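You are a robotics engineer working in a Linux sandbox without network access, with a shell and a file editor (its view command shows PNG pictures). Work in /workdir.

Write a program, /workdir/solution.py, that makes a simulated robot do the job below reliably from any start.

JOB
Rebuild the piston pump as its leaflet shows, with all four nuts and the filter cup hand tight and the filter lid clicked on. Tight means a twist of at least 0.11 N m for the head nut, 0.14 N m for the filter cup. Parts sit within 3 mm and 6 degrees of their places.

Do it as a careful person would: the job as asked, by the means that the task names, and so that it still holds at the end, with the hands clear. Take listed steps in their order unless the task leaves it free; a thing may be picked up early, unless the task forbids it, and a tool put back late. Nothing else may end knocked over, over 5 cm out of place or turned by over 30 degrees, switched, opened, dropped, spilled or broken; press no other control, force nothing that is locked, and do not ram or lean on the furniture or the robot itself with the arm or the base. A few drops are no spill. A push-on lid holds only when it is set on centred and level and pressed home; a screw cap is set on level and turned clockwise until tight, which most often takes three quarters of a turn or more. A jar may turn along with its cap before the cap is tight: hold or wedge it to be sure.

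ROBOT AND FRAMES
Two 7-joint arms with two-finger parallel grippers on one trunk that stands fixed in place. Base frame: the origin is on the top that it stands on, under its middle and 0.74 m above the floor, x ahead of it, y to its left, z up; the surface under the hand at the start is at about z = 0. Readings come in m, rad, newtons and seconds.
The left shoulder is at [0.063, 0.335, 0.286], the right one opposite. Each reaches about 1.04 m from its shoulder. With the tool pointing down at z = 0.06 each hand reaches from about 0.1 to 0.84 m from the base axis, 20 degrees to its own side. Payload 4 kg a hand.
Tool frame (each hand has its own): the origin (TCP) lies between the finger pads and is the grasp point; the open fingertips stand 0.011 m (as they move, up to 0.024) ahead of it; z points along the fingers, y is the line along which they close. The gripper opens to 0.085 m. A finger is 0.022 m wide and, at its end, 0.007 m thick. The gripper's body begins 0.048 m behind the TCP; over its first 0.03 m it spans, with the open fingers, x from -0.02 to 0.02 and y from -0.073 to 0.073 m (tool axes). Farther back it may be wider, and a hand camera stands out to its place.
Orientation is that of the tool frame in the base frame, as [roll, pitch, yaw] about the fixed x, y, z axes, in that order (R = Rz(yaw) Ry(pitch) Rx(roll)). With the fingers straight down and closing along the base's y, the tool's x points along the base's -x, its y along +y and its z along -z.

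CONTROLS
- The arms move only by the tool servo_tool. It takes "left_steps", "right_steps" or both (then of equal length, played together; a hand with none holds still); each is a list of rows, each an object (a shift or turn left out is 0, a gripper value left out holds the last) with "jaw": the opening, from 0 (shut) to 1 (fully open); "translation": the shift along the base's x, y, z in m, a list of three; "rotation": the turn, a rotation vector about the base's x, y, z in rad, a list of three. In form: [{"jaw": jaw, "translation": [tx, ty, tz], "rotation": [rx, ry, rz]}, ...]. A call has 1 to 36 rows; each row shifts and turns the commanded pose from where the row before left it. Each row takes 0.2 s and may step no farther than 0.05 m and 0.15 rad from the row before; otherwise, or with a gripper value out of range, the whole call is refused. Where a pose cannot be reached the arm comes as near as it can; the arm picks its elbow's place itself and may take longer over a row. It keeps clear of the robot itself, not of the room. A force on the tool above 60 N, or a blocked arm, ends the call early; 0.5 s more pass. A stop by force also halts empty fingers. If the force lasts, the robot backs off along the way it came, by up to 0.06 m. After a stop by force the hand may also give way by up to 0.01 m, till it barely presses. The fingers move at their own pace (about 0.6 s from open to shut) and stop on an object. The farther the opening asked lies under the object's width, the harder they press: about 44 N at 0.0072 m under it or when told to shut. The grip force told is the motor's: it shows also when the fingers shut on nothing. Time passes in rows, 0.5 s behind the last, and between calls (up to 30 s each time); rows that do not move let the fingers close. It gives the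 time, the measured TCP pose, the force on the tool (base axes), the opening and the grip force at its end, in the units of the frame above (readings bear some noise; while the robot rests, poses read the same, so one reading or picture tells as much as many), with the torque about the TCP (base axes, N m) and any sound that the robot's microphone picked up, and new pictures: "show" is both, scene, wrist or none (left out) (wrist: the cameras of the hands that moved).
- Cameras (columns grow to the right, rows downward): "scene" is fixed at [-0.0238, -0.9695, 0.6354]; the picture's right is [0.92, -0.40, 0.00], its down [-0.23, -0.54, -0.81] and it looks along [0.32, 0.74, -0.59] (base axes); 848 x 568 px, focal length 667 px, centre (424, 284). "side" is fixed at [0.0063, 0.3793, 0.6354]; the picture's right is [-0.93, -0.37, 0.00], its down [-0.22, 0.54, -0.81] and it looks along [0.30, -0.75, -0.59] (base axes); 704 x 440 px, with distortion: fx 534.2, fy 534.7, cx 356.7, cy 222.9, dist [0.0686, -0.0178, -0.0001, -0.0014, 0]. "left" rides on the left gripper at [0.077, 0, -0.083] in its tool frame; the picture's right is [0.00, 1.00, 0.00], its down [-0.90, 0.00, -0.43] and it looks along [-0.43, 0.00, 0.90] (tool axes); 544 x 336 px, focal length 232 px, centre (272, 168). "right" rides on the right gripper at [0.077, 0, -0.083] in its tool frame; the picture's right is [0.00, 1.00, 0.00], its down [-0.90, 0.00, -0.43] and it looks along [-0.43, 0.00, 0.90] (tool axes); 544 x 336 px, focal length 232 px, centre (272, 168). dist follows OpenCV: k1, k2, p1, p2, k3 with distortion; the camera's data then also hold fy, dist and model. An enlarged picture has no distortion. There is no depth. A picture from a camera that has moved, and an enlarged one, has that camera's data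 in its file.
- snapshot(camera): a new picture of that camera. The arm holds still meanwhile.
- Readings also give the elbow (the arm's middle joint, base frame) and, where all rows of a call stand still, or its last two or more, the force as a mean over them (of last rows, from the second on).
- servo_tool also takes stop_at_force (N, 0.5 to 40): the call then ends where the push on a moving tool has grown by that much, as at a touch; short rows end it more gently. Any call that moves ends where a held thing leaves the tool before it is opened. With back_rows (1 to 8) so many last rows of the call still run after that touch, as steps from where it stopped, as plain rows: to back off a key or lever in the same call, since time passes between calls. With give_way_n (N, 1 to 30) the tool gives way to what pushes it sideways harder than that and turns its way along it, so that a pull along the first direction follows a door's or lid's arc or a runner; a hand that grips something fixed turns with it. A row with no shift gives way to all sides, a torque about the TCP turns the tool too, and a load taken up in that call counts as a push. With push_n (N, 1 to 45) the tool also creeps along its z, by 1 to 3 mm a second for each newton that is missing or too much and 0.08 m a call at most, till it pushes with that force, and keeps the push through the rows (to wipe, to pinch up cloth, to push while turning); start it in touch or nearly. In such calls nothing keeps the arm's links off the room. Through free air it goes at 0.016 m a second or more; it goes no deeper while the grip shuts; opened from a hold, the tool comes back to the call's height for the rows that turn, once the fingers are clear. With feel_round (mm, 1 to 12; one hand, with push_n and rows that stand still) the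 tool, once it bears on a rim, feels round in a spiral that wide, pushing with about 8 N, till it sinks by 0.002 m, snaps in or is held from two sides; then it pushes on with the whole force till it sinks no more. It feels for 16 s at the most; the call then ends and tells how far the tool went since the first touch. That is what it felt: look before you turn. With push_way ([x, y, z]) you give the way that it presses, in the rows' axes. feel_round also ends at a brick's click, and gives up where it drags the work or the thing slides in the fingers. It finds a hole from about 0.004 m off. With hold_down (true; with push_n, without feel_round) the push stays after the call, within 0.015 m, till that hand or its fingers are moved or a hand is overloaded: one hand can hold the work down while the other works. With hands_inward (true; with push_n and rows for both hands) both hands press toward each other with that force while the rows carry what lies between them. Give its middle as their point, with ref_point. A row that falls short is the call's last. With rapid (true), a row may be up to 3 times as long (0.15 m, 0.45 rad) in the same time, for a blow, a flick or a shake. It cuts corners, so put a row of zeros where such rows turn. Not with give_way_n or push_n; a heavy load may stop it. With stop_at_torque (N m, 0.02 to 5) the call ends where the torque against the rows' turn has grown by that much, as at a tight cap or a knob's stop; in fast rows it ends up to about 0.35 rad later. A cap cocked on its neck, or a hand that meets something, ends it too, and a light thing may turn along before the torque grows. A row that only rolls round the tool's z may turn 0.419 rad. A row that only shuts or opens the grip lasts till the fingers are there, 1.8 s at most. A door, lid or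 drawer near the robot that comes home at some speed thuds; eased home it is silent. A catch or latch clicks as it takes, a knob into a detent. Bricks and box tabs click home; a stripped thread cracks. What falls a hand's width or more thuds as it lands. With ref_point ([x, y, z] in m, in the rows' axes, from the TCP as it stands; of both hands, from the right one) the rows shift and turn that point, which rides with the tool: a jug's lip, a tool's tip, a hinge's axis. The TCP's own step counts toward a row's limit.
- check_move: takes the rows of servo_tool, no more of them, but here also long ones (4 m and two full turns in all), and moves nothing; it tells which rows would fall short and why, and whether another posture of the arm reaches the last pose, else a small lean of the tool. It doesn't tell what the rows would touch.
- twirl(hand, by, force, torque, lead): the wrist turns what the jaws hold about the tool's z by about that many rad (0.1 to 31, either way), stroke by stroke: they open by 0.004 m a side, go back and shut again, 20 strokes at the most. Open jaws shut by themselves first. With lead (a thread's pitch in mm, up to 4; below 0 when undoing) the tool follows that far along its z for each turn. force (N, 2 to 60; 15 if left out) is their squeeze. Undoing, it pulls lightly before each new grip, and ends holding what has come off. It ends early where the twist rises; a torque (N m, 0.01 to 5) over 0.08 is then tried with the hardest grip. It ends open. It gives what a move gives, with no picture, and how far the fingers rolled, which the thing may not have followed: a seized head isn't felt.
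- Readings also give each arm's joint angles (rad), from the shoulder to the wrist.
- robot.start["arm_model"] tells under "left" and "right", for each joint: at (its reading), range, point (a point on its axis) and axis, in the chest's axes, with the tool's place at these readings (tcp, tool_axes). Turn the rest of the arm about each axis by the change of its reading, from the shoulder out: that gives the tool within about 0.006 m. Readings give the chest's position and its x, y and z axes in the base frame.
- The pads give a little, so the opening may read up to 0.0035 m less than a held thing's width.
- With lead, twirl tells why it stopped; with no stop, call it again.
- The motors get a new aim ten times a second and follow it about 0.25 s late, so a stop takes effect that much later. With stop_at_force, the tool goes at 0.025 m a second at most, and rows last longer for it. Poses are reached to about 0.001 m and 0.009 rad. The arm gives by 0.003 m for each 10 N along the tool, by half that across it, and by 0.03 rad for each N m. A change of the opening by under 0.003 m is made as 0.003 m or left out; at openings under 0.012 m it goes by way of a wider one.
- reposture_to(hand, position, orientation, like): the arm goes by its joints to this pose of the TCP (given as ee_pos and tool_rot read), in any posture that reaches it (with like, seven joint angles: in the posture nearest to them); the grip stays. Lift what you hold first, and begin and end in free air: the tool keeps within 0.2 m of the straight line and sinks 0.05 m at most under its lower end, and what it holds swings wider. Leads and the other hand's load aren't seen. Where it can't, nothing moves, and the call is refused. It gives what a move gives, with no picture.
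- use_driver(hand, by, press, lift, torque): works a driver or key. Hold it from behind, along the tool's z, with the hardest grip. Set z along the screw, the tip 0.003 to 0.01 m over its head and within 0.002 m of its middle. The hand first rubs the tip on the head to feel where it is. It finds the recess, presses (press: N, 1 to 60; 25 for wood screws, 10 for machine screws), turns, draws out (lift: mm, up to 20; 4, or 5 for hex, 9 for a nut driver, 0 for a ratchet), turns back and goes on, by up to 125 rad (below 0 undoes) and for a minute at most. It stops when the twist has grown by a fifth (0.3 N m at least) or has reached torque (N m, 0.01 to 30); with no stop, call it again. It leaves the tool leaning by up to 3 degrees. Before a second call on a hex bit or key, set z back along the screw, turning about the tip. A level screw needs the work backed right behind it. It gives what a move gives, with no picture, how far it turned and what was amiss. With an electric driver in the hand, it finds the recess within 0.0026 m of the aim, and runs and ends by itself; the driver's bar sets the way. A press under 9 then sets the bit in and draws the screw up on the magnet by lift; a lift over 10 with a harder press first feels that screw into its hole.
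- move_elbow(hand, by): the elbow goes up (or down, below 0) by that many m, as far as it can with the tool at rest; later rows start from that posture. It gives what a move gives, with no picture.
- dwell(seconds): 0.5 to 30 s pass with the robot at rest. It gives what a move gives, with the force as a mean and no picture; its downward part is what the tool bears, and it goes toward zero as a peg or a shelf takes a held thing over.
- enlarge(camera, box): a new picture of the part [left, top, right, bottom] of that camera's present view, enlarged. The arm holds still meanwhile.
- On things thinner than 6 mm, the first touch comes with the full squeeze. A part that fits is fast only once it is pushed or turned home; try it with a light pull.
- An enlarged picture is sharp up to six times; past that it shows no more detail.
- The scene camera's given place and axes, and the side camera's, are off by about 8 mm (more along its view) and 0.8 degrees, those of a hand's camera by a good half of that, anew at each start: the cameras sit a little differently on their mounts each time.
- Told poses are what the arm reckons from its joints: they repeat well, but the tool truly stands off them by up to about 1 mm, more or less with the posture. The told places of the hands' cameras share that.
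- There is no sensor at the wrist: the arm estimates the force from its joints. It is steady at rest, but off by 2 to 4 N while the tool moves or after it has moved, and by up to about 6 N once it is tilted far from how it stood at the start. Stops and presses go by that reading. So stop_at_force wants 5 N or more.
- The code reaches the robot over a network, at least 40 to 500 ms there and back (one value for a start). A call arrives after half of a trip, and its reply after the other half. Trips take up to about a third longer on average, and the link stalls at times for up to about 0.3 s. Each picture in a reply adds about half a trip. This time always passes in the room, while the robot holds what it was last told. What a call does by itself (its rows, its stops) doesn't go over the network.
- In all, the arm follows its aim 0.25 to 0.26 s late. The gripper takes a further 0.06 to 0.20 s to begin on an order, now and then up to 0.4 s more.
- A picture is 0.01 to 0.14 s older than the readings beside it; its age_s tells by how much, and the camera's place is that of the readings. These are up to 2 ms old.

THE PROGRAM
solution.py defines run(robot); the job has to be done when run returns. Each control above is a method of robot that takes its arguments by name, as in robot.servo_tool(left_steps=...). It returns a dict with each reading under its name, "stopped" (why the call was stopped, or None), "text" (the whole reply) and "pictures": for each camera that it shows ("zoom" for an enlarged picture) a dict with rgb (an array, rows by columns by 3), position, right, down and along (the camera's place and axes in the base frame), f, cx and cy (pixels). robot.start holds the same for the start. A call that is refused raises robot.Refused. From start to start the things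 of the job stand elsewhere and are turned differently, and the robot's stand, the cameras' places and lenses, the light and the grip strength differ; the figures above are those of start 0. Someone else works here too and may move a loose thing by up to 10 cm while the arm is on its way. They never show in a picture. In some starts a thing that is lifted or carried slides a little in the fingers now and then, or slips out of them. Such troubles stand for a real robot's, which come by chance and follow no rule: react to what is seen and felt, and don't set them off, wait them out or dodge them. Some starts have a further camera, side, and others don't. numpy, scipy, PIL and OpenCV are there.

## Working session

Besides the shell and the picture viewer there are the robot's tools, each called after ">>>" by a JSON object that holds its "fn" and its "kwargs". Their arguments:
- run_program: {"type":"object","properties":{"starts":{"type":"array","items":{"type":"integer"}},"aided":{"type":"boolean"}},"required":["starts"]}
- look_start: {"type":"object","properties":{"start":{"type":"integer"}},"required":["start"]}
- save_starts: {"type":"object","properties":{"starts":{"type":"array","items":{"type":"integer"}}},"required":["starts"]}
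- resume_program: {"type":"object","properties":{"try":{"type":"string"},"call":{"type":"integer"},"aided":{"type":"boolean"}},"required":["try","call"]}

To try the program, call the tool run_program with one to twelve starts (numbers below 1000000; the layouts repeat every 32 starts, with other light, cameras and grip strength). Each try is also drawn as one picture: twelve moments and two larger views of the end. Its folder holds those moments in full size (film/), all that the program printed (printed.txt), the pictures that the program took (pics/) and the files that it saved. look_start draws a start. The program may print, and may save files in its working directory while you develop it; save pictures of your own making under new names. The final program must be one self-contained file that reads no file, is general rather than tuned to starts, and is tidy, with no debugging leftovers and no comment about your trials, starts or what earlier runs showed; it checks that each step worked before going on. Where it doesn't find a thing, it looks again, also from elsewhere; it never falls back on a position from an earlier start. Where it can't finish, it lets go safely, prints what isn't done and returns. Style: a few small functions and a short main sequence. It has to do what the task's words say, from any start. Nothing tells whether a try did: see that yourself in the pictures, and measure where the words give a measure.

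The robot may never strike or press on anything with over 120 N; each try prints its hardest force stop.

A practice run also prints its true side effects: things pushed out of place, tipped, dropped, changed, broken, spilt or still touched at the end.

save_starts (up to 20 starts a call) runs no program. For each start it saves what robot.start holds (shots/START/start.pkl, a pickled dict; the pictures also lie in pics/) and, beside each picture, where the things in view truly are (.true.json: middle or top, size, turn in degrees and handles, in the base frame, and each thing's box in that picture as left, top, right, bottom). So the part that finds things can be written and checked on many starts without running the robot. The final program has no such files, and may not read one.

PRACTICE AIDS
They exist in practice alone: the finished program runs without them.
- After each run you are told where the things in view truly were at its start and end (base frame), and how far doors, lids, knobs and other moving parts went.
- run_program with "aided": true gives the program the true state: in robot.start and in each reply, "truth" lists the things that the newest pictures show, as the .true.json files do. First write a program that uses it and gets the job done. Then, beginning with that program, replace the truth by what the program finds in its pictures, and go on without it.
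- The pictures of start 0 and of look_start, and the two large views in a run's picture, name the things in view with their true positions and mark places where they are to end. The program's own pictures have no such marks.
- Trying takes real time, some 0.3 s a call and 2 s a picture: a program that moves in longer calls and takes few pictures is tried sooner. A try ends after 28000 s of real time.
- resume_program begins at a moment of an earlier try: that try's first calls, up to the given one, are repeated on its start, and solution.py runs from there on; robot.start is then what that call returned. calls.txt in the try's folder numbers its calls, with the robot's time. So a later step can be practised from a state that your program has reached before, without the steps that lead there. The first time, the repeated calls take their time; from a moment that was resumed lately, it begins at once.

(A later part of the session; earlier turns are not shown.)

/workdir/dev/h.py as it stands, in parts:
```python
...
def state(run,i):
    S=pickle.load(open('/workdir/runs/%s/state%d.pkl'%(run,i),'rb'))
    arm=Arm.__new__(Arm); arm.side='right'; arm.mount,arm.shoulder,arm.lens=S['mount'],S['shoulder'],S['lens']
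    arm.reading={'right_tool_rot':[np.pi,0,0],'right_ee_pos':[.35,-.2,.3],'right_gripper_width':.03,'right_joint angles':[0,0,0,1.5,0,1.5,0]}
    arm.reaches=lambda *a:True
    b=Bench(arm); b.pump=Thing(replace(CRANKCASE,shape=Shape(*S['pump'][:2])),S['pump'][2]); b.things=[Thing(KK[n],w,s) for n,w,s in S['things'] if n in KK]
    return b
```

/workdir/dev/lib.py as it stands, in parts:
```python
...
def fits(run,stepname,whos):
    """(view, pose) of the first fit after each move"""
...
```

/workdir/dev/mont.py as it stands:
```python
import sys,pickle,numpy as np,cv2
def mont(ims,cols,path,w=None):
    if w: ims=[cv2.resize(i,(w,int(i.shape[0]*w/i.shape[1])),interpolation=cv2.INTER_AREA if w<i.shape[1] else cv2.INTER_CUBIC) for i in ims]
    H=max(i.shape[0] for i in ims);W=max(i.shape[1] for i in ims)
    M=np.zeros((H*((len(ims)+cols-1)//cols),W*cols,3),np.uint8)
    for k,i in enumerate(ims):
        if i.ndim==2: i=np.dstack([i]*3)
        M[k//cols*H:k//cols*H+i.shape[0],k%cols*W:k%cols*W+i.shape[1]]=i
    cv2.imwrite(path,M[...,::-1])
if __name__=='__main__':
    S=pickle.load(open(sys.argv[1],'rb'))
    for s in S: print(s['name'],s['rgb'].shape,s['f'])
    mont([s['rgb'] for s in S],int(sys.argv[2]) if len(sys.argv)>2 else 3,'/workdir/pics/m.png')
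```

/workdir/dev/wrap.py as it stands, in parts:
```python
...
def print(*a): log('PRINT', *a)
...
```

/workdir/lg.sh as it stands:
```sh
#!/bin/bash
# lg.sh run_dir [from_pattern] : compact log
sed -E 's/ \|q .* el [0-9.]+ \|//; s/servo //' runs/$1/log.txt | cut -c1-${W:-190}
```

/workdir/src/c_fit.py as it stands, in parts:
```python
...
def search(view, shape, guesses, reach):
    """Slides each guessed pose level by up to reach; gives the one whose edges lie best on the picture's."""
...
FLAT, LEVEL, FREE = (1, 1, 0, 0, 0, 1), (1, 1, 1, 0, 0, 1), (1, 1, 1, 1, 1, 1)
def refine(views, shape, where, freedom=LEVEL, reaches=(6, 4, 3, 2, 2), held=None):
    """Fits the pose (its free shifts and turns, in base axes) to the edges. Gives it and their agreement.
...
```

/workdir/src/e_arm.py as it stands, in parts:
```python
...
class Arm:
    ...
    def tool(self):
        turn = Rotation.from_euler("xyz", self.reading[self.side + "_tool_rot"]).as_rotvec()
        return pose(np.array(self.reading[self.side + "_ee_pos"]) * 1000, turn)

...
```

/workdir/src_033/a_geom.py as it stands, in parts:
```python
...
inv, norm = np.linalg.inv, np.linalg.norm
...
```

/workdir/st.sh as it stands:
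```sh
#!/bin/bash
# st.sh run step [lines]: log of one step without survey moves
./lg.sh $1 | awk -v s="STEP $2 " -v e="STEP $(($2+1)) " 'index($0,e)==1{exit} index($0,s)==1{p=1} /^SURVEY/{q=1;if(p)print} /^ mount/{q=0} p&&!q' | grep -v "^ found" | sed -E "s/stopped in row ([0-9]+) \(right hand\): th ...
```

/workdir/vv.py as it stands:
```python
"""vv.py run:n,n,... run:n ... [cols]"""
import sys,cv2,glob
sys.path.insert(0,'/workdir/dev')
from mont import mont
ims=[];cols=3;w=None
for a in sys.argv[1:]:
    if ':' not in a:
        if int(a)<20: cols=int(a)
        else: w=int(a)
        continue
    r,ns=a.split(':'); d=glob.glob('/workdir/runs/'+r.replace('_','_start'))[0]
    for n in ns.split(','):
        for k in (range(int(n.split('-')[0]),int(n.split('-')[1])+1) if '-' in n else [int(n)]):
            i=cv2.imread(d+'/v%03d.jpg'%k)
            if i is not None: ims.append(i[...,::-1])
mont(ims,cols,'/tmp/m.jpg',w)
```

```bash
cd /workdir; W=200 ./st.sh 035_start85 3 130; cat dev/h.py
```

```text
STEP 3 disc valve call 116 real 372
 #118 181.4 8 [ 403.5 -430.9 169. ] F [0.9, 0.4, -2.1] Mz 0.23 w 26.8 0.1
 #119 185.9 2 sf14 [ 404. -432.4 89.6] F [0.6, 1.0, -0.2] Mz 0.02 w 26.8 0.1
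 fit hover disc valve [ 405.22 -433.14 0. ] yaw -1.6 tilt [0. 0.] moved [ 1.17 -1.47 0. ] score 0.75 SIDE 0 ['0.75', '0.33', '0.58']
 fit 38 recognise [ 404.95 -433.27 -0.67] yaw 1.8 tilt [0. 0.] score 0.76 
 #122 188.6 2 [ 404. -434.3 54.4] F [-0.1, 0.4, 0.3] Mz 0.2 w 26.8 0.1
 #123 190.3 6 sf8 [ 404. -434.4 29.4] F [0.8, -0.1, 0.0] Mz 0.17 w 26.8 0.0
 #124 191.5 2 [ 404.1 -434.4 29.5] F [0.9, -0.1, -0.3] Mz 0.18 w 14.8 26.3
 #125 192.7 3 [ 403.7 -434.4 70. ] F [0.8, -0.9, -1.9] Mz -0.03 w 14.8 25.6
 #127 195.7 11 [ 331.1 -143. 180.4] F [0.9, 0.6, -0.7] Mz 0.17 w 14.8 26.1
 fit 39 measure_load [ 332.46 -140.98 151.14] yaw -90.1 tilt [ 1. -1.52] score 0.59 off [ 0.55 -0.8 0.69]
 fit 40 measure_pump [ 330.76 -103.9 -0. ] yaw 90.2 tilt [0. 0.] score 0.57 
 #130 197.3 2 [329.8 -94.4 177.7] F [0.6, -1.3, -0.4] Mz 0.14 w 14.8 25.7
 #131 199.6 2 sf10 [329.2 -94.2 134.8] F [0.2, -0.2, -0.4] Mz 0.09 w 14.8 25.5
 fit 41 measure_load [330.72 -92.16 104.68] yaw -89.7 tilt [-0.27 1.57] score 0.57 off [ 0.68 -0.04 -0.09]
 #133 200.5 1 [330. -94.6 135.5] F [1.0, 0.0, -1.7] Mz 0.03 w 14.8 25.5
 fit 42 measure_load [331.48 -91.95 105.88] yaw -89.7 tilt [0.31 0.51] score 0.58 off [ 0.5 -0.05 -0.03]
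 #135 201.5 1 [328.5 -95.6 135.6] F [1.5, 0.8, 0.3] Mz 0.12 w 14.8 25.7
 fit 43 measure_load [330.34 -92.79 105.7 ] yaw -89.7 tilt [-0.18 0.34] score 0.59 off [ 0.65 -0.09 -0.05]
 #137 202.5 1 [328.7 -95.4 136.8] F [1.0, 0.8, 0.2] Mz 0.11 w 14.8 25.5
 fit 44 measure_load [330.42 -92.66 106.79] yaw -89.7 tilt [-0.17 0.37] score 0.59 off [ 0.63 -0.1 -0.03]
 #139 205.0 9 sf7 [328.7 -94.9 130. ] F [0.7, -0.5, 2.4] Mz 0.11 w 14.8 26.2
 #140 206.5 6 sf7 [328.9 -95. 130. ] F [0.4, -0.3, 0.5] Mz 0.18 w 14.8 25.2 STOP4 force
 fit 45 measure_load [330.37 -91.91 100.05] yaw -89.7 tilt [ 0.81 -0.71] score 0.60 off [ 0.46 0.07 -0.11]
 #142 207.5 1 [329.7 -95.4 135.1] F [0.2, 0.8, 0.1] Mz 0.19 w 14.8 25.7
 fit 46 measure_load [331.1 -92.51 105.29] yaw -89.7 tilt [-0.01 0.16] score 0.59 off [ 0.58 -0.06 -0.04]
 #144 210.2 9 sf7 [329.3 -95. 129.9] F [-0.3, 0.2, 1.4] Mz 0.19 w 14.8 25.6 STOP9 force
 fit 47 measure_load [330.86 -92. 99.95] yaw -89.7 tilt [ 0.69 -0.7 ] score 0.60 off [ 0.46 0.07 -0.11]
 #146 217.9 2 {'push_n': 9, 'feel_round': 3, 'push_way': [0, 0, -1]} [329.2 -91.9 129.8] F [0.4, -1.3, -0.7] Mz 0.15 w 14.8 25.6 the right tool went since the first touch: [-0.0002, 0.0033, 0.0] stop
 #147 219.4 6 sf7 [329.2 -91.9 129.8] F [0.7, -0.8, -0.8] Mz 0.14 w 14.8 26.0 STOP5 force
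 fit 48 measure_load [330.58 -89.02 99.77] yaw -89.8 tilt [1.28 0.26] score 0.62 off [ 0.49 0.02 -0.05]
 #149 220.3 1 [329.1 -91.9 135. ] F [1.4, -1.5, -1.6] Mz 0.08 w 14.8 26.1
 fit 49 measure_load [330.5 -89.1 104.93] yaw -89.9 tilt [0.9 0.24] score 0.57 off [ 0.58 -0.01 -0.05]
 #151 221.4 1 [329.3 -94.3 134.9] F [1.1, -0.6, -1.1] Mz 0.14 w 14.8 26.2
 fit 50 measure_load [330.9 -91.36 105.19] yaw -89.9 tilt [0.14 0.62] score 0.58 off [ 0.61 -0.12 0.01]
 #153 222.4 1 [328.6 -95.5 135.7] F [-0.5, -0.8, -1.5] Mz 0.19 w 14.8 25.6
 fit 51 measure_load [330.36 -92.64 105.86] yaw -89.9 tilt [-0.39 0.23] score 0.59 off [ 0.66 -0.12 0.01]
 #155 223.3 1 [328.6 -95.6 135.6] F [-0.5, -0.7, -1.2] Mz 0.19 w 14.8 26.1
 fit 52 measure_load [330.5 -92.58 105.77] yaw -89.9 tilt [-0.43 0.26] score 0.59 off [ 0.68 -0.12 -0. ]
 #157 225.2 9 sf7 [328.8 -95.3 133.7] F [-0.1, 0.3, 0.2] Mz 0.06 w 14.8 25.4 STOP5 force
 fit 53 measure_load [330.69 -92.42 103.74] yaw -89.9 tilt [-0.47 0.12] score 0.58 off [ 0.69 -0.1 -0.02]
 #159 226.9 1 [329.4 -95.5 137.2] F [0.8, 0.8, -1.6] Mz 0.15 w 14.8 25.9
 fit 54 measure_load [330.85 -92.7 107.38] yaw -89.8 tilt [-0.01 0.12] score 0.60 off [ 0.7 -0.11 -0.01]
 #161 229.6 9 sf7 [329.2 -95.2 133.4] F [0.0, 0.3, -0.8] Mz 0.11 w 14.8 25.7 STOP9 force
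 fit 55 measure_load [330.89 -92.17 103.55] yaw -89.9 tilt [0.02 0.16] score 0.59 off [ 0.68 -0.13 0. ]
 #163 230.5 1 [329.2 -95.4 138.7] F [0.8, 0.2, -1.3] Mz 0.1 w 14.8 25.8
 fit 56 measure_load [330.92 -92.77 109.06] yaw -89.8 tilt [0.05 0.06] score 0.60 off [ 0.67 -0.13 0.01]
PRINT Trouble: the disc valve does not go into its place.
 #166 232.7 3 [ 330.4 -144.2 181. ] F [-0.5, 0.7, -0.7] Mz 0.11 w 14.8 25.9
 fit 57 measure_load [ 330.98 -141.05 150.99] yaw -89.7 tilt [ 1.54 -0.37] score 0.54 off [ 0.56 -0.04 -0.04]
 fit 58 measure_load [ 331.17 -141.07 150.98] yaw -89.7 tilt [ 0.99 -0.36] score 0.55 off [ 0.68 -0.05 -0.05]
 fit 59 measure_pump [ 330.55 -102.9 -0. ] yaw 90.2 tilt [0. 0.] score 0.53 
 #169 234.2 2 [328.6 -93.9 178.7] F [1.2, 0.7, -0.3] Mz 0.08 w 14.8 25.8
 #170 236.5 2 sf10 [328. -93.9 135.6] F [1.7, 1.0, -0.2] Mz 0.3 w 14.8 25.6
 fit 60 measure_load [330.01 -91. 105.79] yaw -89.8 tilt [-0.57 -0.09] score 0.59 off [ 0.66 -0.07 -0.02]
 #172 237.5 1 [329.5 -94.1 135.7] F [1.9, 0.5, -0.9] Mz 0.29 w 14.8 25.7
 fit 61 measure_load [330.88 -91.37 105.99] yaw -89.8 tilt [0.05 0.35] score 0.58 off [ 0.65 -0.09 -0.02]
 #174 238.4 1 [329.2 -94.5 135.3] F [1.8, 0.2, -1.2] Mz 0.27 w 14.8 26.2
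 fit 62 measure_load [330.84 -91.47 105.58] yaw -89.8 tilt [-0.12 0.02] score 0.59 off [ 0.66 -0.11 -0. ]
 #176 241.3 9 sf7 [328.9 -94.4 129.8] F [2.6, 0.2, 1.2] Mz 0.25 w 14.8 25.8 STOP9 force
 fit 63 measure_load [330.32 -91.25 99.93] yaw -89.8 tilt [ 0.61 -0.77] score 0.63 off [ 0.53 0. -0.05]
 #178 242.2 1 [328.6 -94.3 135. ] F [1.2, -0.3, -1.0] Mz 0.12 w 14.8 25.4
 fit 64 measure_load [330.52 -91.21 105.05] yaw -89.8 tilt [-0.08 -0.61] score 0.59 off [ 0.64 -0.02 -0.04]
 #180 244.9 9 sf7 [328.8 -94.4 129.9] F [0.7, 0.1, 0.5] Mz 0.26 w 14.8 26.0 STOP9 force
 fit 65 measure_load [330.37 -91.25 99.74] yaw -89.8 tilt [ 0.73 -0.76] score 0.63 off [ 0.5 0. -0.04]
 #182 253.3 2 {'push_n': 9, 'feel_round': 3, 'push_way': [0, 0, -1]} [331.5 -93.3 129.5] F [-1.2, 0.5, 0.9] Mz 0.23 w 14.8 25.9 the right tool went since the first touch: [0.0027, 0.001, 0.0] stopped
 #183 254.7 5 sf7 [331.5 -93.3 129.5] F [-0.4, 0.7, 0.7] Mz 0.23 w 14.8 25.3 STOP4 force
 fit 66 measure_load [332.89 -90.21 99.76] yaw -89.5 tilt [ 1.77 -0.84] score 0.62 off [ 0.44 -0.03 -0. ]
 #185 255.6 1 [331.4 -93.7 134.9] F [0.5, 1.6, -1.1] Mz 0.16 w 14.8 26.0
 fit 67 measure_load [332.89 -90.28 105.16] yaw -89.5 tilt [ 0.47 -0.37] score 0.61 off [ 0.73 -0.11 -0.02]
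 #187 256.6 1 [329.9 -94.1 134.7] F [1.3, -0.1, -0.5] Mz 0.15 w 14.8 25.7
 fit 68 measure_load [331.46 -91. 104.87] yaw -89.5 tilt [ 0.04 -0.03] score 0.60 off [ 0.73 -0.13 -0. ]
 #189 257.6 1 [328.7 -94.4 135.3] F [0.0, 0.6, 0.1] Mz 0.13 w 14.8 26.1
 fit 69 measure_load [330.64 -91.5 105.56] yaw -90.0 tilt [-0.07 -0.14] score 0.61 off [ 0.73 -0.14 -0. ]
 #191 260.2 9 sf7 [328.5 -94.6 129.5] F [0.5, -0.8, 4.8] Mz 0.11 w 14.8 25.8
 #192 261.7 6 sf7 [328.5 -94.6 129.6] F [0.2, 0.2, 0.9] Mz 0.13 w 14.8 25.6 STOP5 force
 fit 70 measure_load [329.73 -91.4 99.83] yaw -90.0 tilt [ 1. -0.88] score 0.62 off [ 0.55 -0.02 -0.04]
 #194 269.9 2 {'push_n': 9, 'feel_round': 3, 'push_way': [0, 0, -1]} [331. -92. 129.6] F [1.1, 0.5, 0.7] Mz 0.08 w 14.8 25.3 the right tool went since the first touch: [0.0025, 0.0022, 0.0001] stop
 #195 271.4 6 sf7 [330.9 -92. 129.6] F [1.4, 0.5, 0.8] Mz 0.08 w 14.8 25.6 STOP5 force
 fit 71 measure_load [331.66 -89.35 99.77] yaw -89.6 tilt [ 2.24 -0.43] score 0.61 off [ 0.41 -0.03 -0. ]
 #197 272.3 1 [330.7 -92.3 135. ] F [0.8, 1.2, -1.0] Mz 0.16 w 14.8 26.4
 fit 72 measure_load [331.71 -89.78 105.02] yaw -89.6 tilt [0.9 0.04] score 0.61 off [ 0.71 -0.12 -0.04]
 #199 273.3 1 [330. -93.4 134.4] F [2.2, 0.3, -2.0] Mz 0.13 w 14.8 25.9
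 fit 73 measure_load [331.55 -91.06 104.44] yaw -89.6 tilt [0.27 0.05] score 0.60 off [ 0.67 -0.15 -0.01]
 #201 274.3 1 [328.1 -93.8 135.2] F [2.3, -0.1, -1.8] Mz 0.05 w 14.8 25.8
 fit 74 measure_load [329.73 -91.32 105.37] yaw -89.6 tilt [0.19 0.22] score 0.62 off [ 0.69 -0.18 0.02]
 #203 275.2 1 [329.3 -94. 135.5] F [1.4, 0.3, -1.0] Mz 0.1 w 14.8 25.8
 fit 75 measure_load [331.04 -91.39 105.14] yaw -90.2 tilt [0.1 0.03] score 0.60 off [ 0.71 -0.17 -0. ]
 #205 276.2 1 [328.5 -94. 136.4] F [1.6, 0.1, -0.3] Mz 0.1 w 14.8 25.7
PRINT Trouble: the disc valve does not go into its place.
 fit 76 measure_load [330.3 -91.22 106.6 ] yaw -89.6 tilt [-0.3 0.35] score 0.63 off [ 0.67 -0.18 0.02]
 #208 278.0 1 [328.5 -94. 136.3] F [1.7, -0.6, 0.5] Mz 0.19 w 14.8 25.8
 #209 279.8 6 [170.1 -5. 179.5] F [1.1, 0.0, 0.0] Mz 0.13 w 14.8 26.0
 #210 285.3 3 sf14 [171.1 -4.3 55. ] F [0.4, 1.0, -0.4] Mz 0.04 w 14.8 25.7
 fit 77 measure_load [171.24 -1.49 25.16] yaw -60.1 tilt [ 0.69 -0.2 ] score 0.55 off [ 0.68 0.23 -0.03]
 #212 289.3 15 sf9 [170.9 -4.4 31.6] F [1.1, 0.7, 0.4] Mz 0.28 w 14.8 25.9 STOP15 force
 #213 290.5 2 [170.8 -4.5 31.5] F [1.4, 0.9, -0.7] Mz 0.28 w 23.6 0.1
 #214 292.4 7 [171.2 -4.1 91.6] F [0.6, 0.8, 0.6] Mz 0.18 w 23.6 0.0
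SURVEY
 mount [2.95 5.67 9.46] [-3.46 0.19 -0.42] pump [ 329.42 -102.49 0. ] yaw 90.2 tilt [0. 0.]
 #249 365.1 5 [169.5 -2.3 161.9] F [0.6, 1.7, -0.7] Mz 0.11 w 26.8 0.0
 #250 368.6 2 sf14 [170.7 -2.7 89.7] F [0.3, -0.1, 0.3] Mz 0.26 w 26.8 0.0
 fit hover disc valve [170.81 -3.58 0. ] yaw -4.0 tilt [0. 0.] moved [ 0.54 -1.13 0. ] score 0.75 SIDE 0 ['0.75', '0.30', '0.58']
 fit 78 recognise [170.61 -3.35 -0.72] yaw -3.4 tilt [0. 0.] score 0.77 
 #253 371.5 2 [170.9 -4.2 55.1] F [1.9, 1.4, 0.3] Mz 0.19 w 26.8 0.1
 #254 373.3 6 sf8 [170.1 -4.3 30.4] F [2.4, 1.5, 0.1] Mz 0.15 w 26.8 0.0
 #255 374.7 2 [170.5 -3.4 30.5] F [2.5, 1.0, 0.7] Mz 0.18 w 14.8 26.1
 #256 375.8 3 [170.9 -3.2 71. ] F [0.9, 0.1, -0.8] Mz 0.04 w 14.8 26.2
 #258 378.3 9 [328.9 -41.4 179.7] F [0.0, 0.5, -1.4] Mz 0.04 w 14.8 25.5
 fit 79 measure_load [328.92 -41.22 149.24] yaw 90.0 tilt [-0.69 -0.37] score 0.70 off [-0.64 0.06 -0.01]
 fit 80 measure_pump [ 330.24 -103.34 0. ] yaw 90.0 tilt [0. 0.] score 0.60 
 #261 379.7 2 [330.3 -91.7 180.4] F [0.6, 1.0, -0.8] Mz 0.17 w 14.8 25.7
 #262 382.0 2 sf10 [330.8 -92.1 136.7] F [0.9, 0.4, 0.9] Mz 0.3 w 14.8 25.8
 fit 81 measure_load [330.24 -91.85 106. ] yaw 90.1 tilt [-0.22 0.16] score 0.67 off [-0.62 0.03 -0. ]
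 #264 384.5 9 sf7 [330.8 -91.9 128.9] F [0.2, 0.4, -0.1] Mz 0.16 w 14.8 25.5
 #265 386.2 4 sf7 [331.1 -91.8 128.4] F [0.4, -0.2, 0.3] Mz 0.22 w 14.8 26.0 STOP4 force
 fit 82 measure_load [331.09 -91.87 98.21] yaw 90.1 tilt [-1.07 0.24] score 0.65 off [-0.49 0.02 0.01]
 #267 387.5 2 [331.1 -91.8 128.4] F [0.6, 0.1, -0.4] Mz 0.22 w 23.6 0.1
 #268 388.5 2 [330.4 -91.5 182.9] F [0.3, 0.7, -0.6] Mz 0.17 w 23.6 0.1
 fit 83 measure_pump [ 330.19 -103.35 0. ] yaw 90.1 tilt [0. 0.] score 0.57 
 fit 84 seen_on_pump [330.69 -92.51 99.3 ] yaw 91.8 tilt [0. 0.] score 0.72 
from lib import *
KK = {k.name: k for k in PARTS + [NUT_BLOCK, PISTON_BLOCK, LEAFLET]}
def state(run,i):
    S=pickle.load(open('/workdir/runs/%s/state%d.pkl'%(run,i),'rb'))
    arm=Arm.__new__(Arm); arm.side='right'; arm.mount,arm.shoulder,arm.lens=S['mount'],S['shoulder'],S['lens']
    arm.reading={'right_tool_rot':[np.pi,0,0],'right_ee_pos':[.35,-.2,.3],'right_gripper_width':.03,'right_joint angles':[0,0,0,1.5,0,1.5,0]}
    arm.reaches=lambda *a:True
    b=Bench(arm); b.pump=Thing(replace(CRANKCASE,shape=Shape(*S['pump'][:2])),S['pump'][2]); b.things=[Thing(KK[n],w,s) for n,w,s in S['things'] if n in KK]
    return b
```

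```bash
cd /workdir; python vv.py 035_85:40,45,48,80,82,84 3 600
```

```text
(no output)
```

View /tmp/m.jpg

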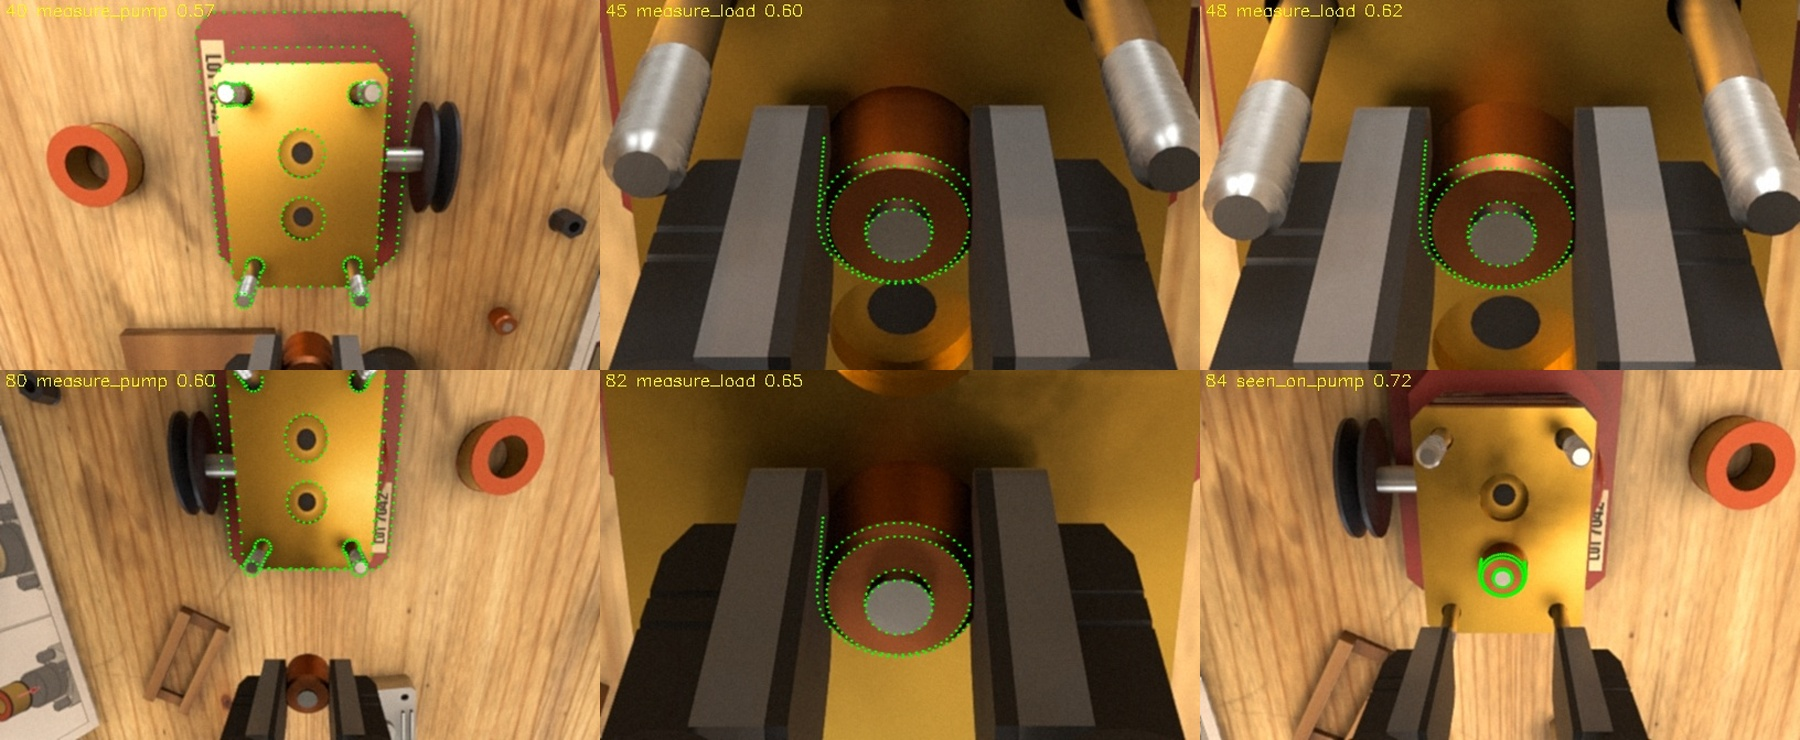

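```bash
cd /workdir; ls runs/035_start85/pics | head -5; ls runs/035_start85/pics | wc -l; cat dev/lib.py; W=200 ./st.sh 035_start85 2 40 | tail -22; for r in 101 108 109 110 111 112 78 91 97 102; do echo $r $(for s in 3 4; do ./st.sh 035_start$r $s 200 | grep -B3 -m1 "w 2[34]\." | grep measure_load | tail -1 | sed -E 's/.*measure_load \[([^]]*)\].*off/\1/'; done); done
```

```text
000_left.json
000_left.png
000_right.json
000_right.png
000_scene.json
372
import sys,glob,pickle,time
sys.path.insert(0,'/workdir/dev')
from mont import mont
for f in sorted(glob.glob('/workdir/src/[a-z]_*.py')): exec(compile(open(f).read(),f,'exec'))
np.set_printoptions(suppress=True,precision=2,linewidth=200)
RUNS=sorted(glob.glob('/workdir/runs/022_*/shots.pkl'))+sorted(glob.glob('/workdir/runs/*/survey.pkl'))
def load(f,calibrate=True):
    D=pickle.load(open(f,'rb')); S=D['shots']; T={}
    for s in S:
        for t in s.get('truth',[]):
            if 'centre' in t: T[(t['name'],round(t['centre'][0],2),round(t['centre'][1],2))]=t
    T=list(T.values()); V=[View(s,np.eye(4)) for s in S]
    t=[t for t in T if t['name']=='pump crankcase'][0]
    pump=pose((t['centre'][0]*1e3-8,t['centre'][1]*1e3,0),(0,0,-np.pi/2))
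    if not calibrate: return V,T,pump
    mount,p,sc=fit_mount([v for v in V if v.shows(pump[None,:3,3])[0]],CRANKCASE.shape,pump)
    for v in V: v.camera=v.told@mount
    return V,T,p,mount,sc,pump
def true_pose(t): return pose(np.r_[t['centre'][:2],t['foot_top_z'][0]]*1e3,(0,0,np.radians(t['yaw'])))
KINDS={k.name:k for k in PARTS}
import json,os
def pics(run):
    out=[]
    for f in sorted(glob.glob('/workdir/runs/%s/pics/*_zoom.png'%run)):
        j=json.load(open(f[:-3]+'json')); j['rgb']=cv2.imread(f)[...,::-1].copy(); j['name']=f; out.append(j)
    return out
import re
def fits(run,stepname,whos):
    """(view, pose) of the first fit after each move"""
    P=pics(run); E=[int(l.split()[0]) for l in open('/workdir/runs/%s/calls.txt'%run) if 'enlarge' in l]; assert len(E)==len(P),(len(E),len(P))
    out=[];step='';n=0;w=85;k=0;lastwho=None
    for l in open('/workdir/runs/%s/log.txt'%run):
        if l.startswith('STEP'): step=' '.join(l.split()[2:-4])
        if l.startswith(' mount'):
            a=[float(x) for x in re.findall(r'-?\d+\.?\d*',l)[:6]]; mount=pose(a[:3],np.array(a[3:])*1e-3)
        m=re.match(r'  #(\d+) .* w ([\d.]+) ',l)
        if m: n=int(m[1]); w=float(m[2]); k=-1; lastwho=None
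        m=re.match(r' fit \d+ (\w+) \[(.*?)\] yaw (\S+) tilt \[(.*?)\] score ([\d.]+)',l)
        if not m: continue
        new=m[1]!=lastwho; k+= new and m[1]!='seen_on_pump'; lastwho=m[1]
        if new and step==stepname and m[1] in whos:
            v=View(P[[i for i,e in enumerate(E) if e>n][k]],mount); v.tool=v.told@inv(CAMERA); v.screens.append(Thing(Kind('f',fingers(w),GREY),v.tool))
            t=np.radians([float(x) for x in m[4].split()])
            if norm(t)<0.3: out.append((v,pose([float(x) for x in m[2].split()],(-t[1],t[0],0))@pose(turn=np.radians(float(m[3]))*UP),float(m[5]),m[1]))
    return out
 #101 162.7 2 [ 329.5 -106.3 170.1] F [0.9, -0.2, -2.4] Mz 0.0 w 56.0 26.1
 #102 163.7 1 sf10 [ 329.5 -106.9 159. ] F [1.5, 0.7, -2.0] Mz 0.3 w 56.0 25.8
 fit 26 measure_load [ 330.44 -105.34 138.48] yaw 90.5 tilt [-0.09 0.09] score 0.51 off [ 0.56 -0.93 0.74]
 fit 27 measure_load [ 330.43 -105.33 138.46] yaw 90.5 tilt [-0.09 0.09] score 0.49 off [ 0.55 -0.92 0.72]
 #104 164.8 1 [ 330.2 -104.9 158.4] F [-0.5, 0.3, -1.5] Mz 0.27 w 56.0 26.2
 fit 28 measure_load [ 331.11 -103.42 137.83] yaw 90.0 tilt [ 0.38 -0.1 ] score 0.51 off [ 0.55 -0.94 0.74]
 fit 29 measure_load [ 331.1 -103.41 137.82] yaw 90.0 tilt [ 0.38 -0.11] score 0.49 off [ 0.55 -0.94 0.72]
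 #106 165.9 1 [ 329.2 -105. 158.8] F [0.2, 1.1, -1.5] Mz 0.17 w 56.0 25.5
 fit 30 measure_load [ 330.34 -103.21 137.97] yaw 90.1 tilt [-0.1 0.08] score 0.50 off [ 0.55 -0.93 0.75]
 fit 31 measure_load [ 330.34 -103.21 137.95] yaw 90.1 tilt [-0.1 0.07] score 0.49 off [ 0.55 -0.93 0.73]
 #108 167.0 1 [ 329.2 -105. 158.9] F [0.2, 1.0, -1.3] Mz 0.17 w 56.0 25.7
 fit 32 measure_load [ 330.45 -103.21 137.95] yaw 90.1 tilt [-0.08 0.07] score 0.50 off [ 0.54 -0.94 0.74]
 fit 33 measure_load [ 330.44 -103.21 137.93] yaw 90.1 tilt [-0.08 0.06] score 0.49 off [ 0.53 -0.94 0.72]
 #110 169.8 9 sf7 [ 329.4 -105.2 150.4] F [0.8, -0.1, -2.8] Mz 0.07 w 56.0 25.5
 #111 171.8 7 sf12 [ 329. -105.3 117.8] F [0.2, 0.7, -2.8] Mz -0.05 w 56.0 26.0
 #112 173.7 7 sf7 [ 329.2 -105.5 114.7] F [0.3, 0.6, -0.8] Mz 0.15 w 56.0 25.6 STOP7 force
 fit 34 measure_load [ 330.32 -103.94 93.82] yaw 90.1 tilt [-0.07 -0.03] score 0.35 off [ 0.42 -0.8 0.52]
 fit 35 measure_load [ 330.29 -103.88 93.75] yaw 90.1 tilt [-0.07 -0.03] score 0.31 off [ 0.39 -0.74 0.46]
 #114 175.2 2 [ 329.3 -105.5 114.9] F [0.0, 0.2, 1.3] Mz 0.16 w 65.5 0.1
 #115 177.4 4 [ 329.9 -105. 208. ] F [0.6, 0.4, -0.6] Mz 0.07 w 65.5 0.0
 fit 36 measure_pump [ 330.9 -103.56 -0. ] yaw 90.2 tilt [0. 0.] score 0.50 
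 fit 37 seen_on_pump [ 330.68 -103.77 94.28] yaw 90.0 tilt [0. 0.] score 0.69 
101 330.04 -193.9 98.03 [0.06 0.36 0.28] 330.3 -216.42 97.74 [-0.03 -0.03 -0.06]
108 331.91 -192.48 97.66 [ 0.25 -0.11 0.09] 331.25 -215.35 98.23 [ 0.25 -0.48 0.45]
109 330.22 -94.11 97.91 [ 0.33 0.2 -0.23] 330.32 -117.33 97.86 [ 0.45 -0.1 0.04]
110 281.18 -43.29 98.15 [-0.25 -0.09 0.05] 281.18 -66.73 97.66 [-0.25 -0.06 0.04]
111 330.24 -92.29 98.09 [-0.38 -0.49 0.41] 330.11 -114.71 98.11 [-0.4 -0.39 0.3 ]
112 330.99 -91.93 97.89 [-0.2 -0.29 0.46] 331.25 -114.8 97.99 [-0.23 -0.22 0.17]
78 281.15 -41.78 98.38 [-0.31 -0.49 0.67] 280.86 -64.63 98.39 [-0.48 -0.49 0.44]
91 280.94 -42.64 97.5 [ 0.39 -0.23 -0.2 ] 281.15 -65.51 97.43 [ 0.37 -0.41 -0.35]
97 329.03 -192.46 98.06 [-0.46 -0.38 0.28] 329.09 -215.79 98.31 [-0.5 -0.3 0.22]
102 209.5 -100.42 23.91 [ 0.31 -0.67 2.98] 329.88 -214.11 97.97 [0.01 0.83 0.83]
```

```bash
cd /workdir/dev; cat > v85.py <<'E'
from h import *
b=state('035_start85',3)
F=fits('035_start85','disc valve',['measure_load','measure_pump'])
ims=[]
for i,(v,w,s,who) in enumerate(F[:36]):
    p,sc=refine([v],b.pump.kind.shape,search(v,b.pump.kind.shape,[b.pump.where],3),FLAT if who=='measure_pump' else LEVEL)
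    print(i,who,w[:3,3],'pump',p[:3,3],'%.2f'%sc,'rel',(inv(p)@w)[:3,3],'tool z %.1f'%v.tool[2,3])
    if i in (5,6,7,12,13): ims.append(v.rgb.astype(np.uint8))
cv2.imwrite('/tmp/m.jpg',np.vstack([np.hstack(ims[:3]),np.hstack(ims[3:5]+ims[:1])])[...,::-1])
E
python v85.py
```

```text
0 measure_load [ 332.46 -140.98  151.14] pump [ 331.22 -104.27   -1.12] 0.57 rel [-36.71  -1.1  152.26] tool z 179.9
1 measure_pump [ 330.76 -103.9     0.  ] pump [ 330.76 -103.9    -0.  ] 0.57 rel [0. 0. 0.] tool z 180.0
2 measure_load [330.72 -92.16 104.68] pump [ 331.02 -103.67    0.39] 0.31 rel [ 11.51   0.38 104.29] tool z 134.3
3 measure_load [331.48 -91.95 105.88] pump [ 331.03 -104.02    0.33] 0.31 rel [ 12.07  -0.36 105.55] tool z 135.4
4 measure_load [330.34 -92.79 105.7 ] pump [ 330.88 -104.11   -0.  ] 0.41 rel [ 11.32   0.55 105.7 ] tool z 135.2
5 measure_load [330.42 -92.66 106.79] pump [ 330.86 -103.92    0.3 ] 0.45 rel [ 11.26   0.47 106.49] tool z 136.3
6 measure_load [330.37 -91.91 100.05] pump [ 331.96 -103.49   -0.47] 0.22 rel [ 11.6    1.47 100.52] tool z 129.7
7 measure_load [331.1  -92.51 105.29] pump [ 330.7  -103.94    0.71] 0.39 rel [ 11.44  -0.35 104.58] tool z 134.8
8 measure_load [330.86 -92.    99.95] pump [ 331.88 -103.28    0.16] 0.23 rel [11.29  0.96 99.79] tool z 129.5
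9 measure_load [330.58 -89.02  99.77] pump [ 331.47 -103.16   -0.94] 0.30 rel [ 14.14   0.85 100.71] tool z 129.3
10 measure_load [330.5  -89.1  104.93] pump [ 331.03 -103.26   -0.23] 0.40 rel [ 14.15   0.65 105.16] tool z 134.5
11 measure_load [330.9  -91.36 105.19] pump [ 330.97 -103.23   -0.14] 0.35 rel [ 11.87   0.12 105.33] tool z 134.7
12 measure_load [330.36 -92.64 105.86] pump [ 330.8  -103.03    0.03] 0.33 rel [ 10.38   0.5  105.83] tool z 135.3
13 measure_load [330.5  -92.58 105.77] pump [ 330.75 -102.74    0.26] 0.43 rel [ 10.16   0.27 105.51] tool z 135.3
14 measure_load [330.69 -92.42 103.74] pump [ 331.01 -103.08   -0.14] 0.34 rel [ 10.65   0.41 103.88] tool z 133.2
15 measure_load [330.85 -92.7  107.38] pump [ 330.89 -103.1     0.12] 0.35 rel [ 10.4    0.07 107.26] tool z 136.9
16 measure_load [330.89 -92.17 103.55] pump [ 330.8  -102.54    0.26] 0.40 rel [ 10.37  -0.08 103.29] tool z 133.0
17 measure_load [330.92 -92.77 109.06] pump [ 331.09 -103.44   -0.06] 0.35 rel [ 10.67   0.22 109.12] tool z 138.5
18 measure_load [ 330.98 -141.05  150.99] pump [ 330.9  -103.56   -0.  ] 0.00 rel [-37.49   0.08 150.99] tool z 180.5
19 measure_pump [ 330.55 -102.9     0.  ] pump [ 330.55 -102.9    -0.  ] 0.53 rel [ 0. -0.  0.] tool z 180.5
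20 measure_load [330.01 -91.   105.79] pump [ 330.87 -103.3    -0.07] 0.35 rel [ 12.3    0.93 105.86] tool z 135.3
21 measure_load [330.88 -91.37 105.99] pump [ 330.82 -102.76    0.38] 0.39 rel [ 11.39  -0.05 105.61] tool z 135.5
22 measure_load [330.84 -91.47 105.58] pump [ 331.11 -103.02   -0.05] 0.35 rel [ 11.55   0.32 105.63] tool z 135.1
23 measure_load [330.32 -91.25  99.93] pump [ 330.83 -103.65   -0.03] 0.35 rel [12.39  0.57 99.96] tool z 129.5
24 measure_load [330.52 -91.21 105.05] pump [ 331.04 -103.38    0.09] 0.40 rel [ 12.16   0.58 104.96] tool z 134.6
25 measure_load [330.37 -91.25  99.74] pump [ 331.1  -103.67   -0.16] 0.37 rel [12.42  0.81 99.9 ] tool z 129.3
26 measure_load [332.89 -90.21  99.76] pump [ 332.88 -103.33   -0.07] 0.16 rel [13.12  0.01 99.83] tool z 129.2
27 measure_load [332.89 -90.28 105.16] pump [ 332.31 -103.08    0.54] 0.20 rel [ 12.8   -0.59 104.62] tool z 134.7
28 measure_load [331.46 -91.   104.87] pump [ 332.1  -102.86    0.79] 0.31 rel [ 11.86   0.59 104.08] tool z 134.4
29 measure_load [330.64 -91.5  105.56] pump [ 332.22 -103.12    0.43] 0.26 rel [ 11.61   1.64 105.13] tool z 135.1
30 measure_load [329.73 -91.4   99.83] pump [ 331.84 -103.19    0.07] 0.24 rel [11.8   2.02 99.76] tool z 129.4
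31 measure_load [331.66 -89.35  99.77] pump [ 331.85 -102.73    0.18] 0.29 rel [13.38  0.18 99.59] tool z 129.3
32 measure_load [331.71 -89.78 105.02] pump [ 331.41 -102.87    0.31] 0.32 rel [ 13.09  -0.34 104.71] tool z 134.6
33 measure_load [331.55 -91.06 104.44] pump [ 331.51 -102.75    0.41] 0.31 rel [ 11.69   0.   104.03] tool z 133.9
34 measure_load [329.73 -91.32 105.37] pump [ 331.28 -102.97   -0.02] 0.34 rel [ 11.65   1.51 105.39] tool z 134.9
35 measure_load [331.04 -91.39 105.14] pump [ 331.46 -102.49    0.17] 0.31 rel [ 11.1    0.48 104.97] tool z 134.6
```

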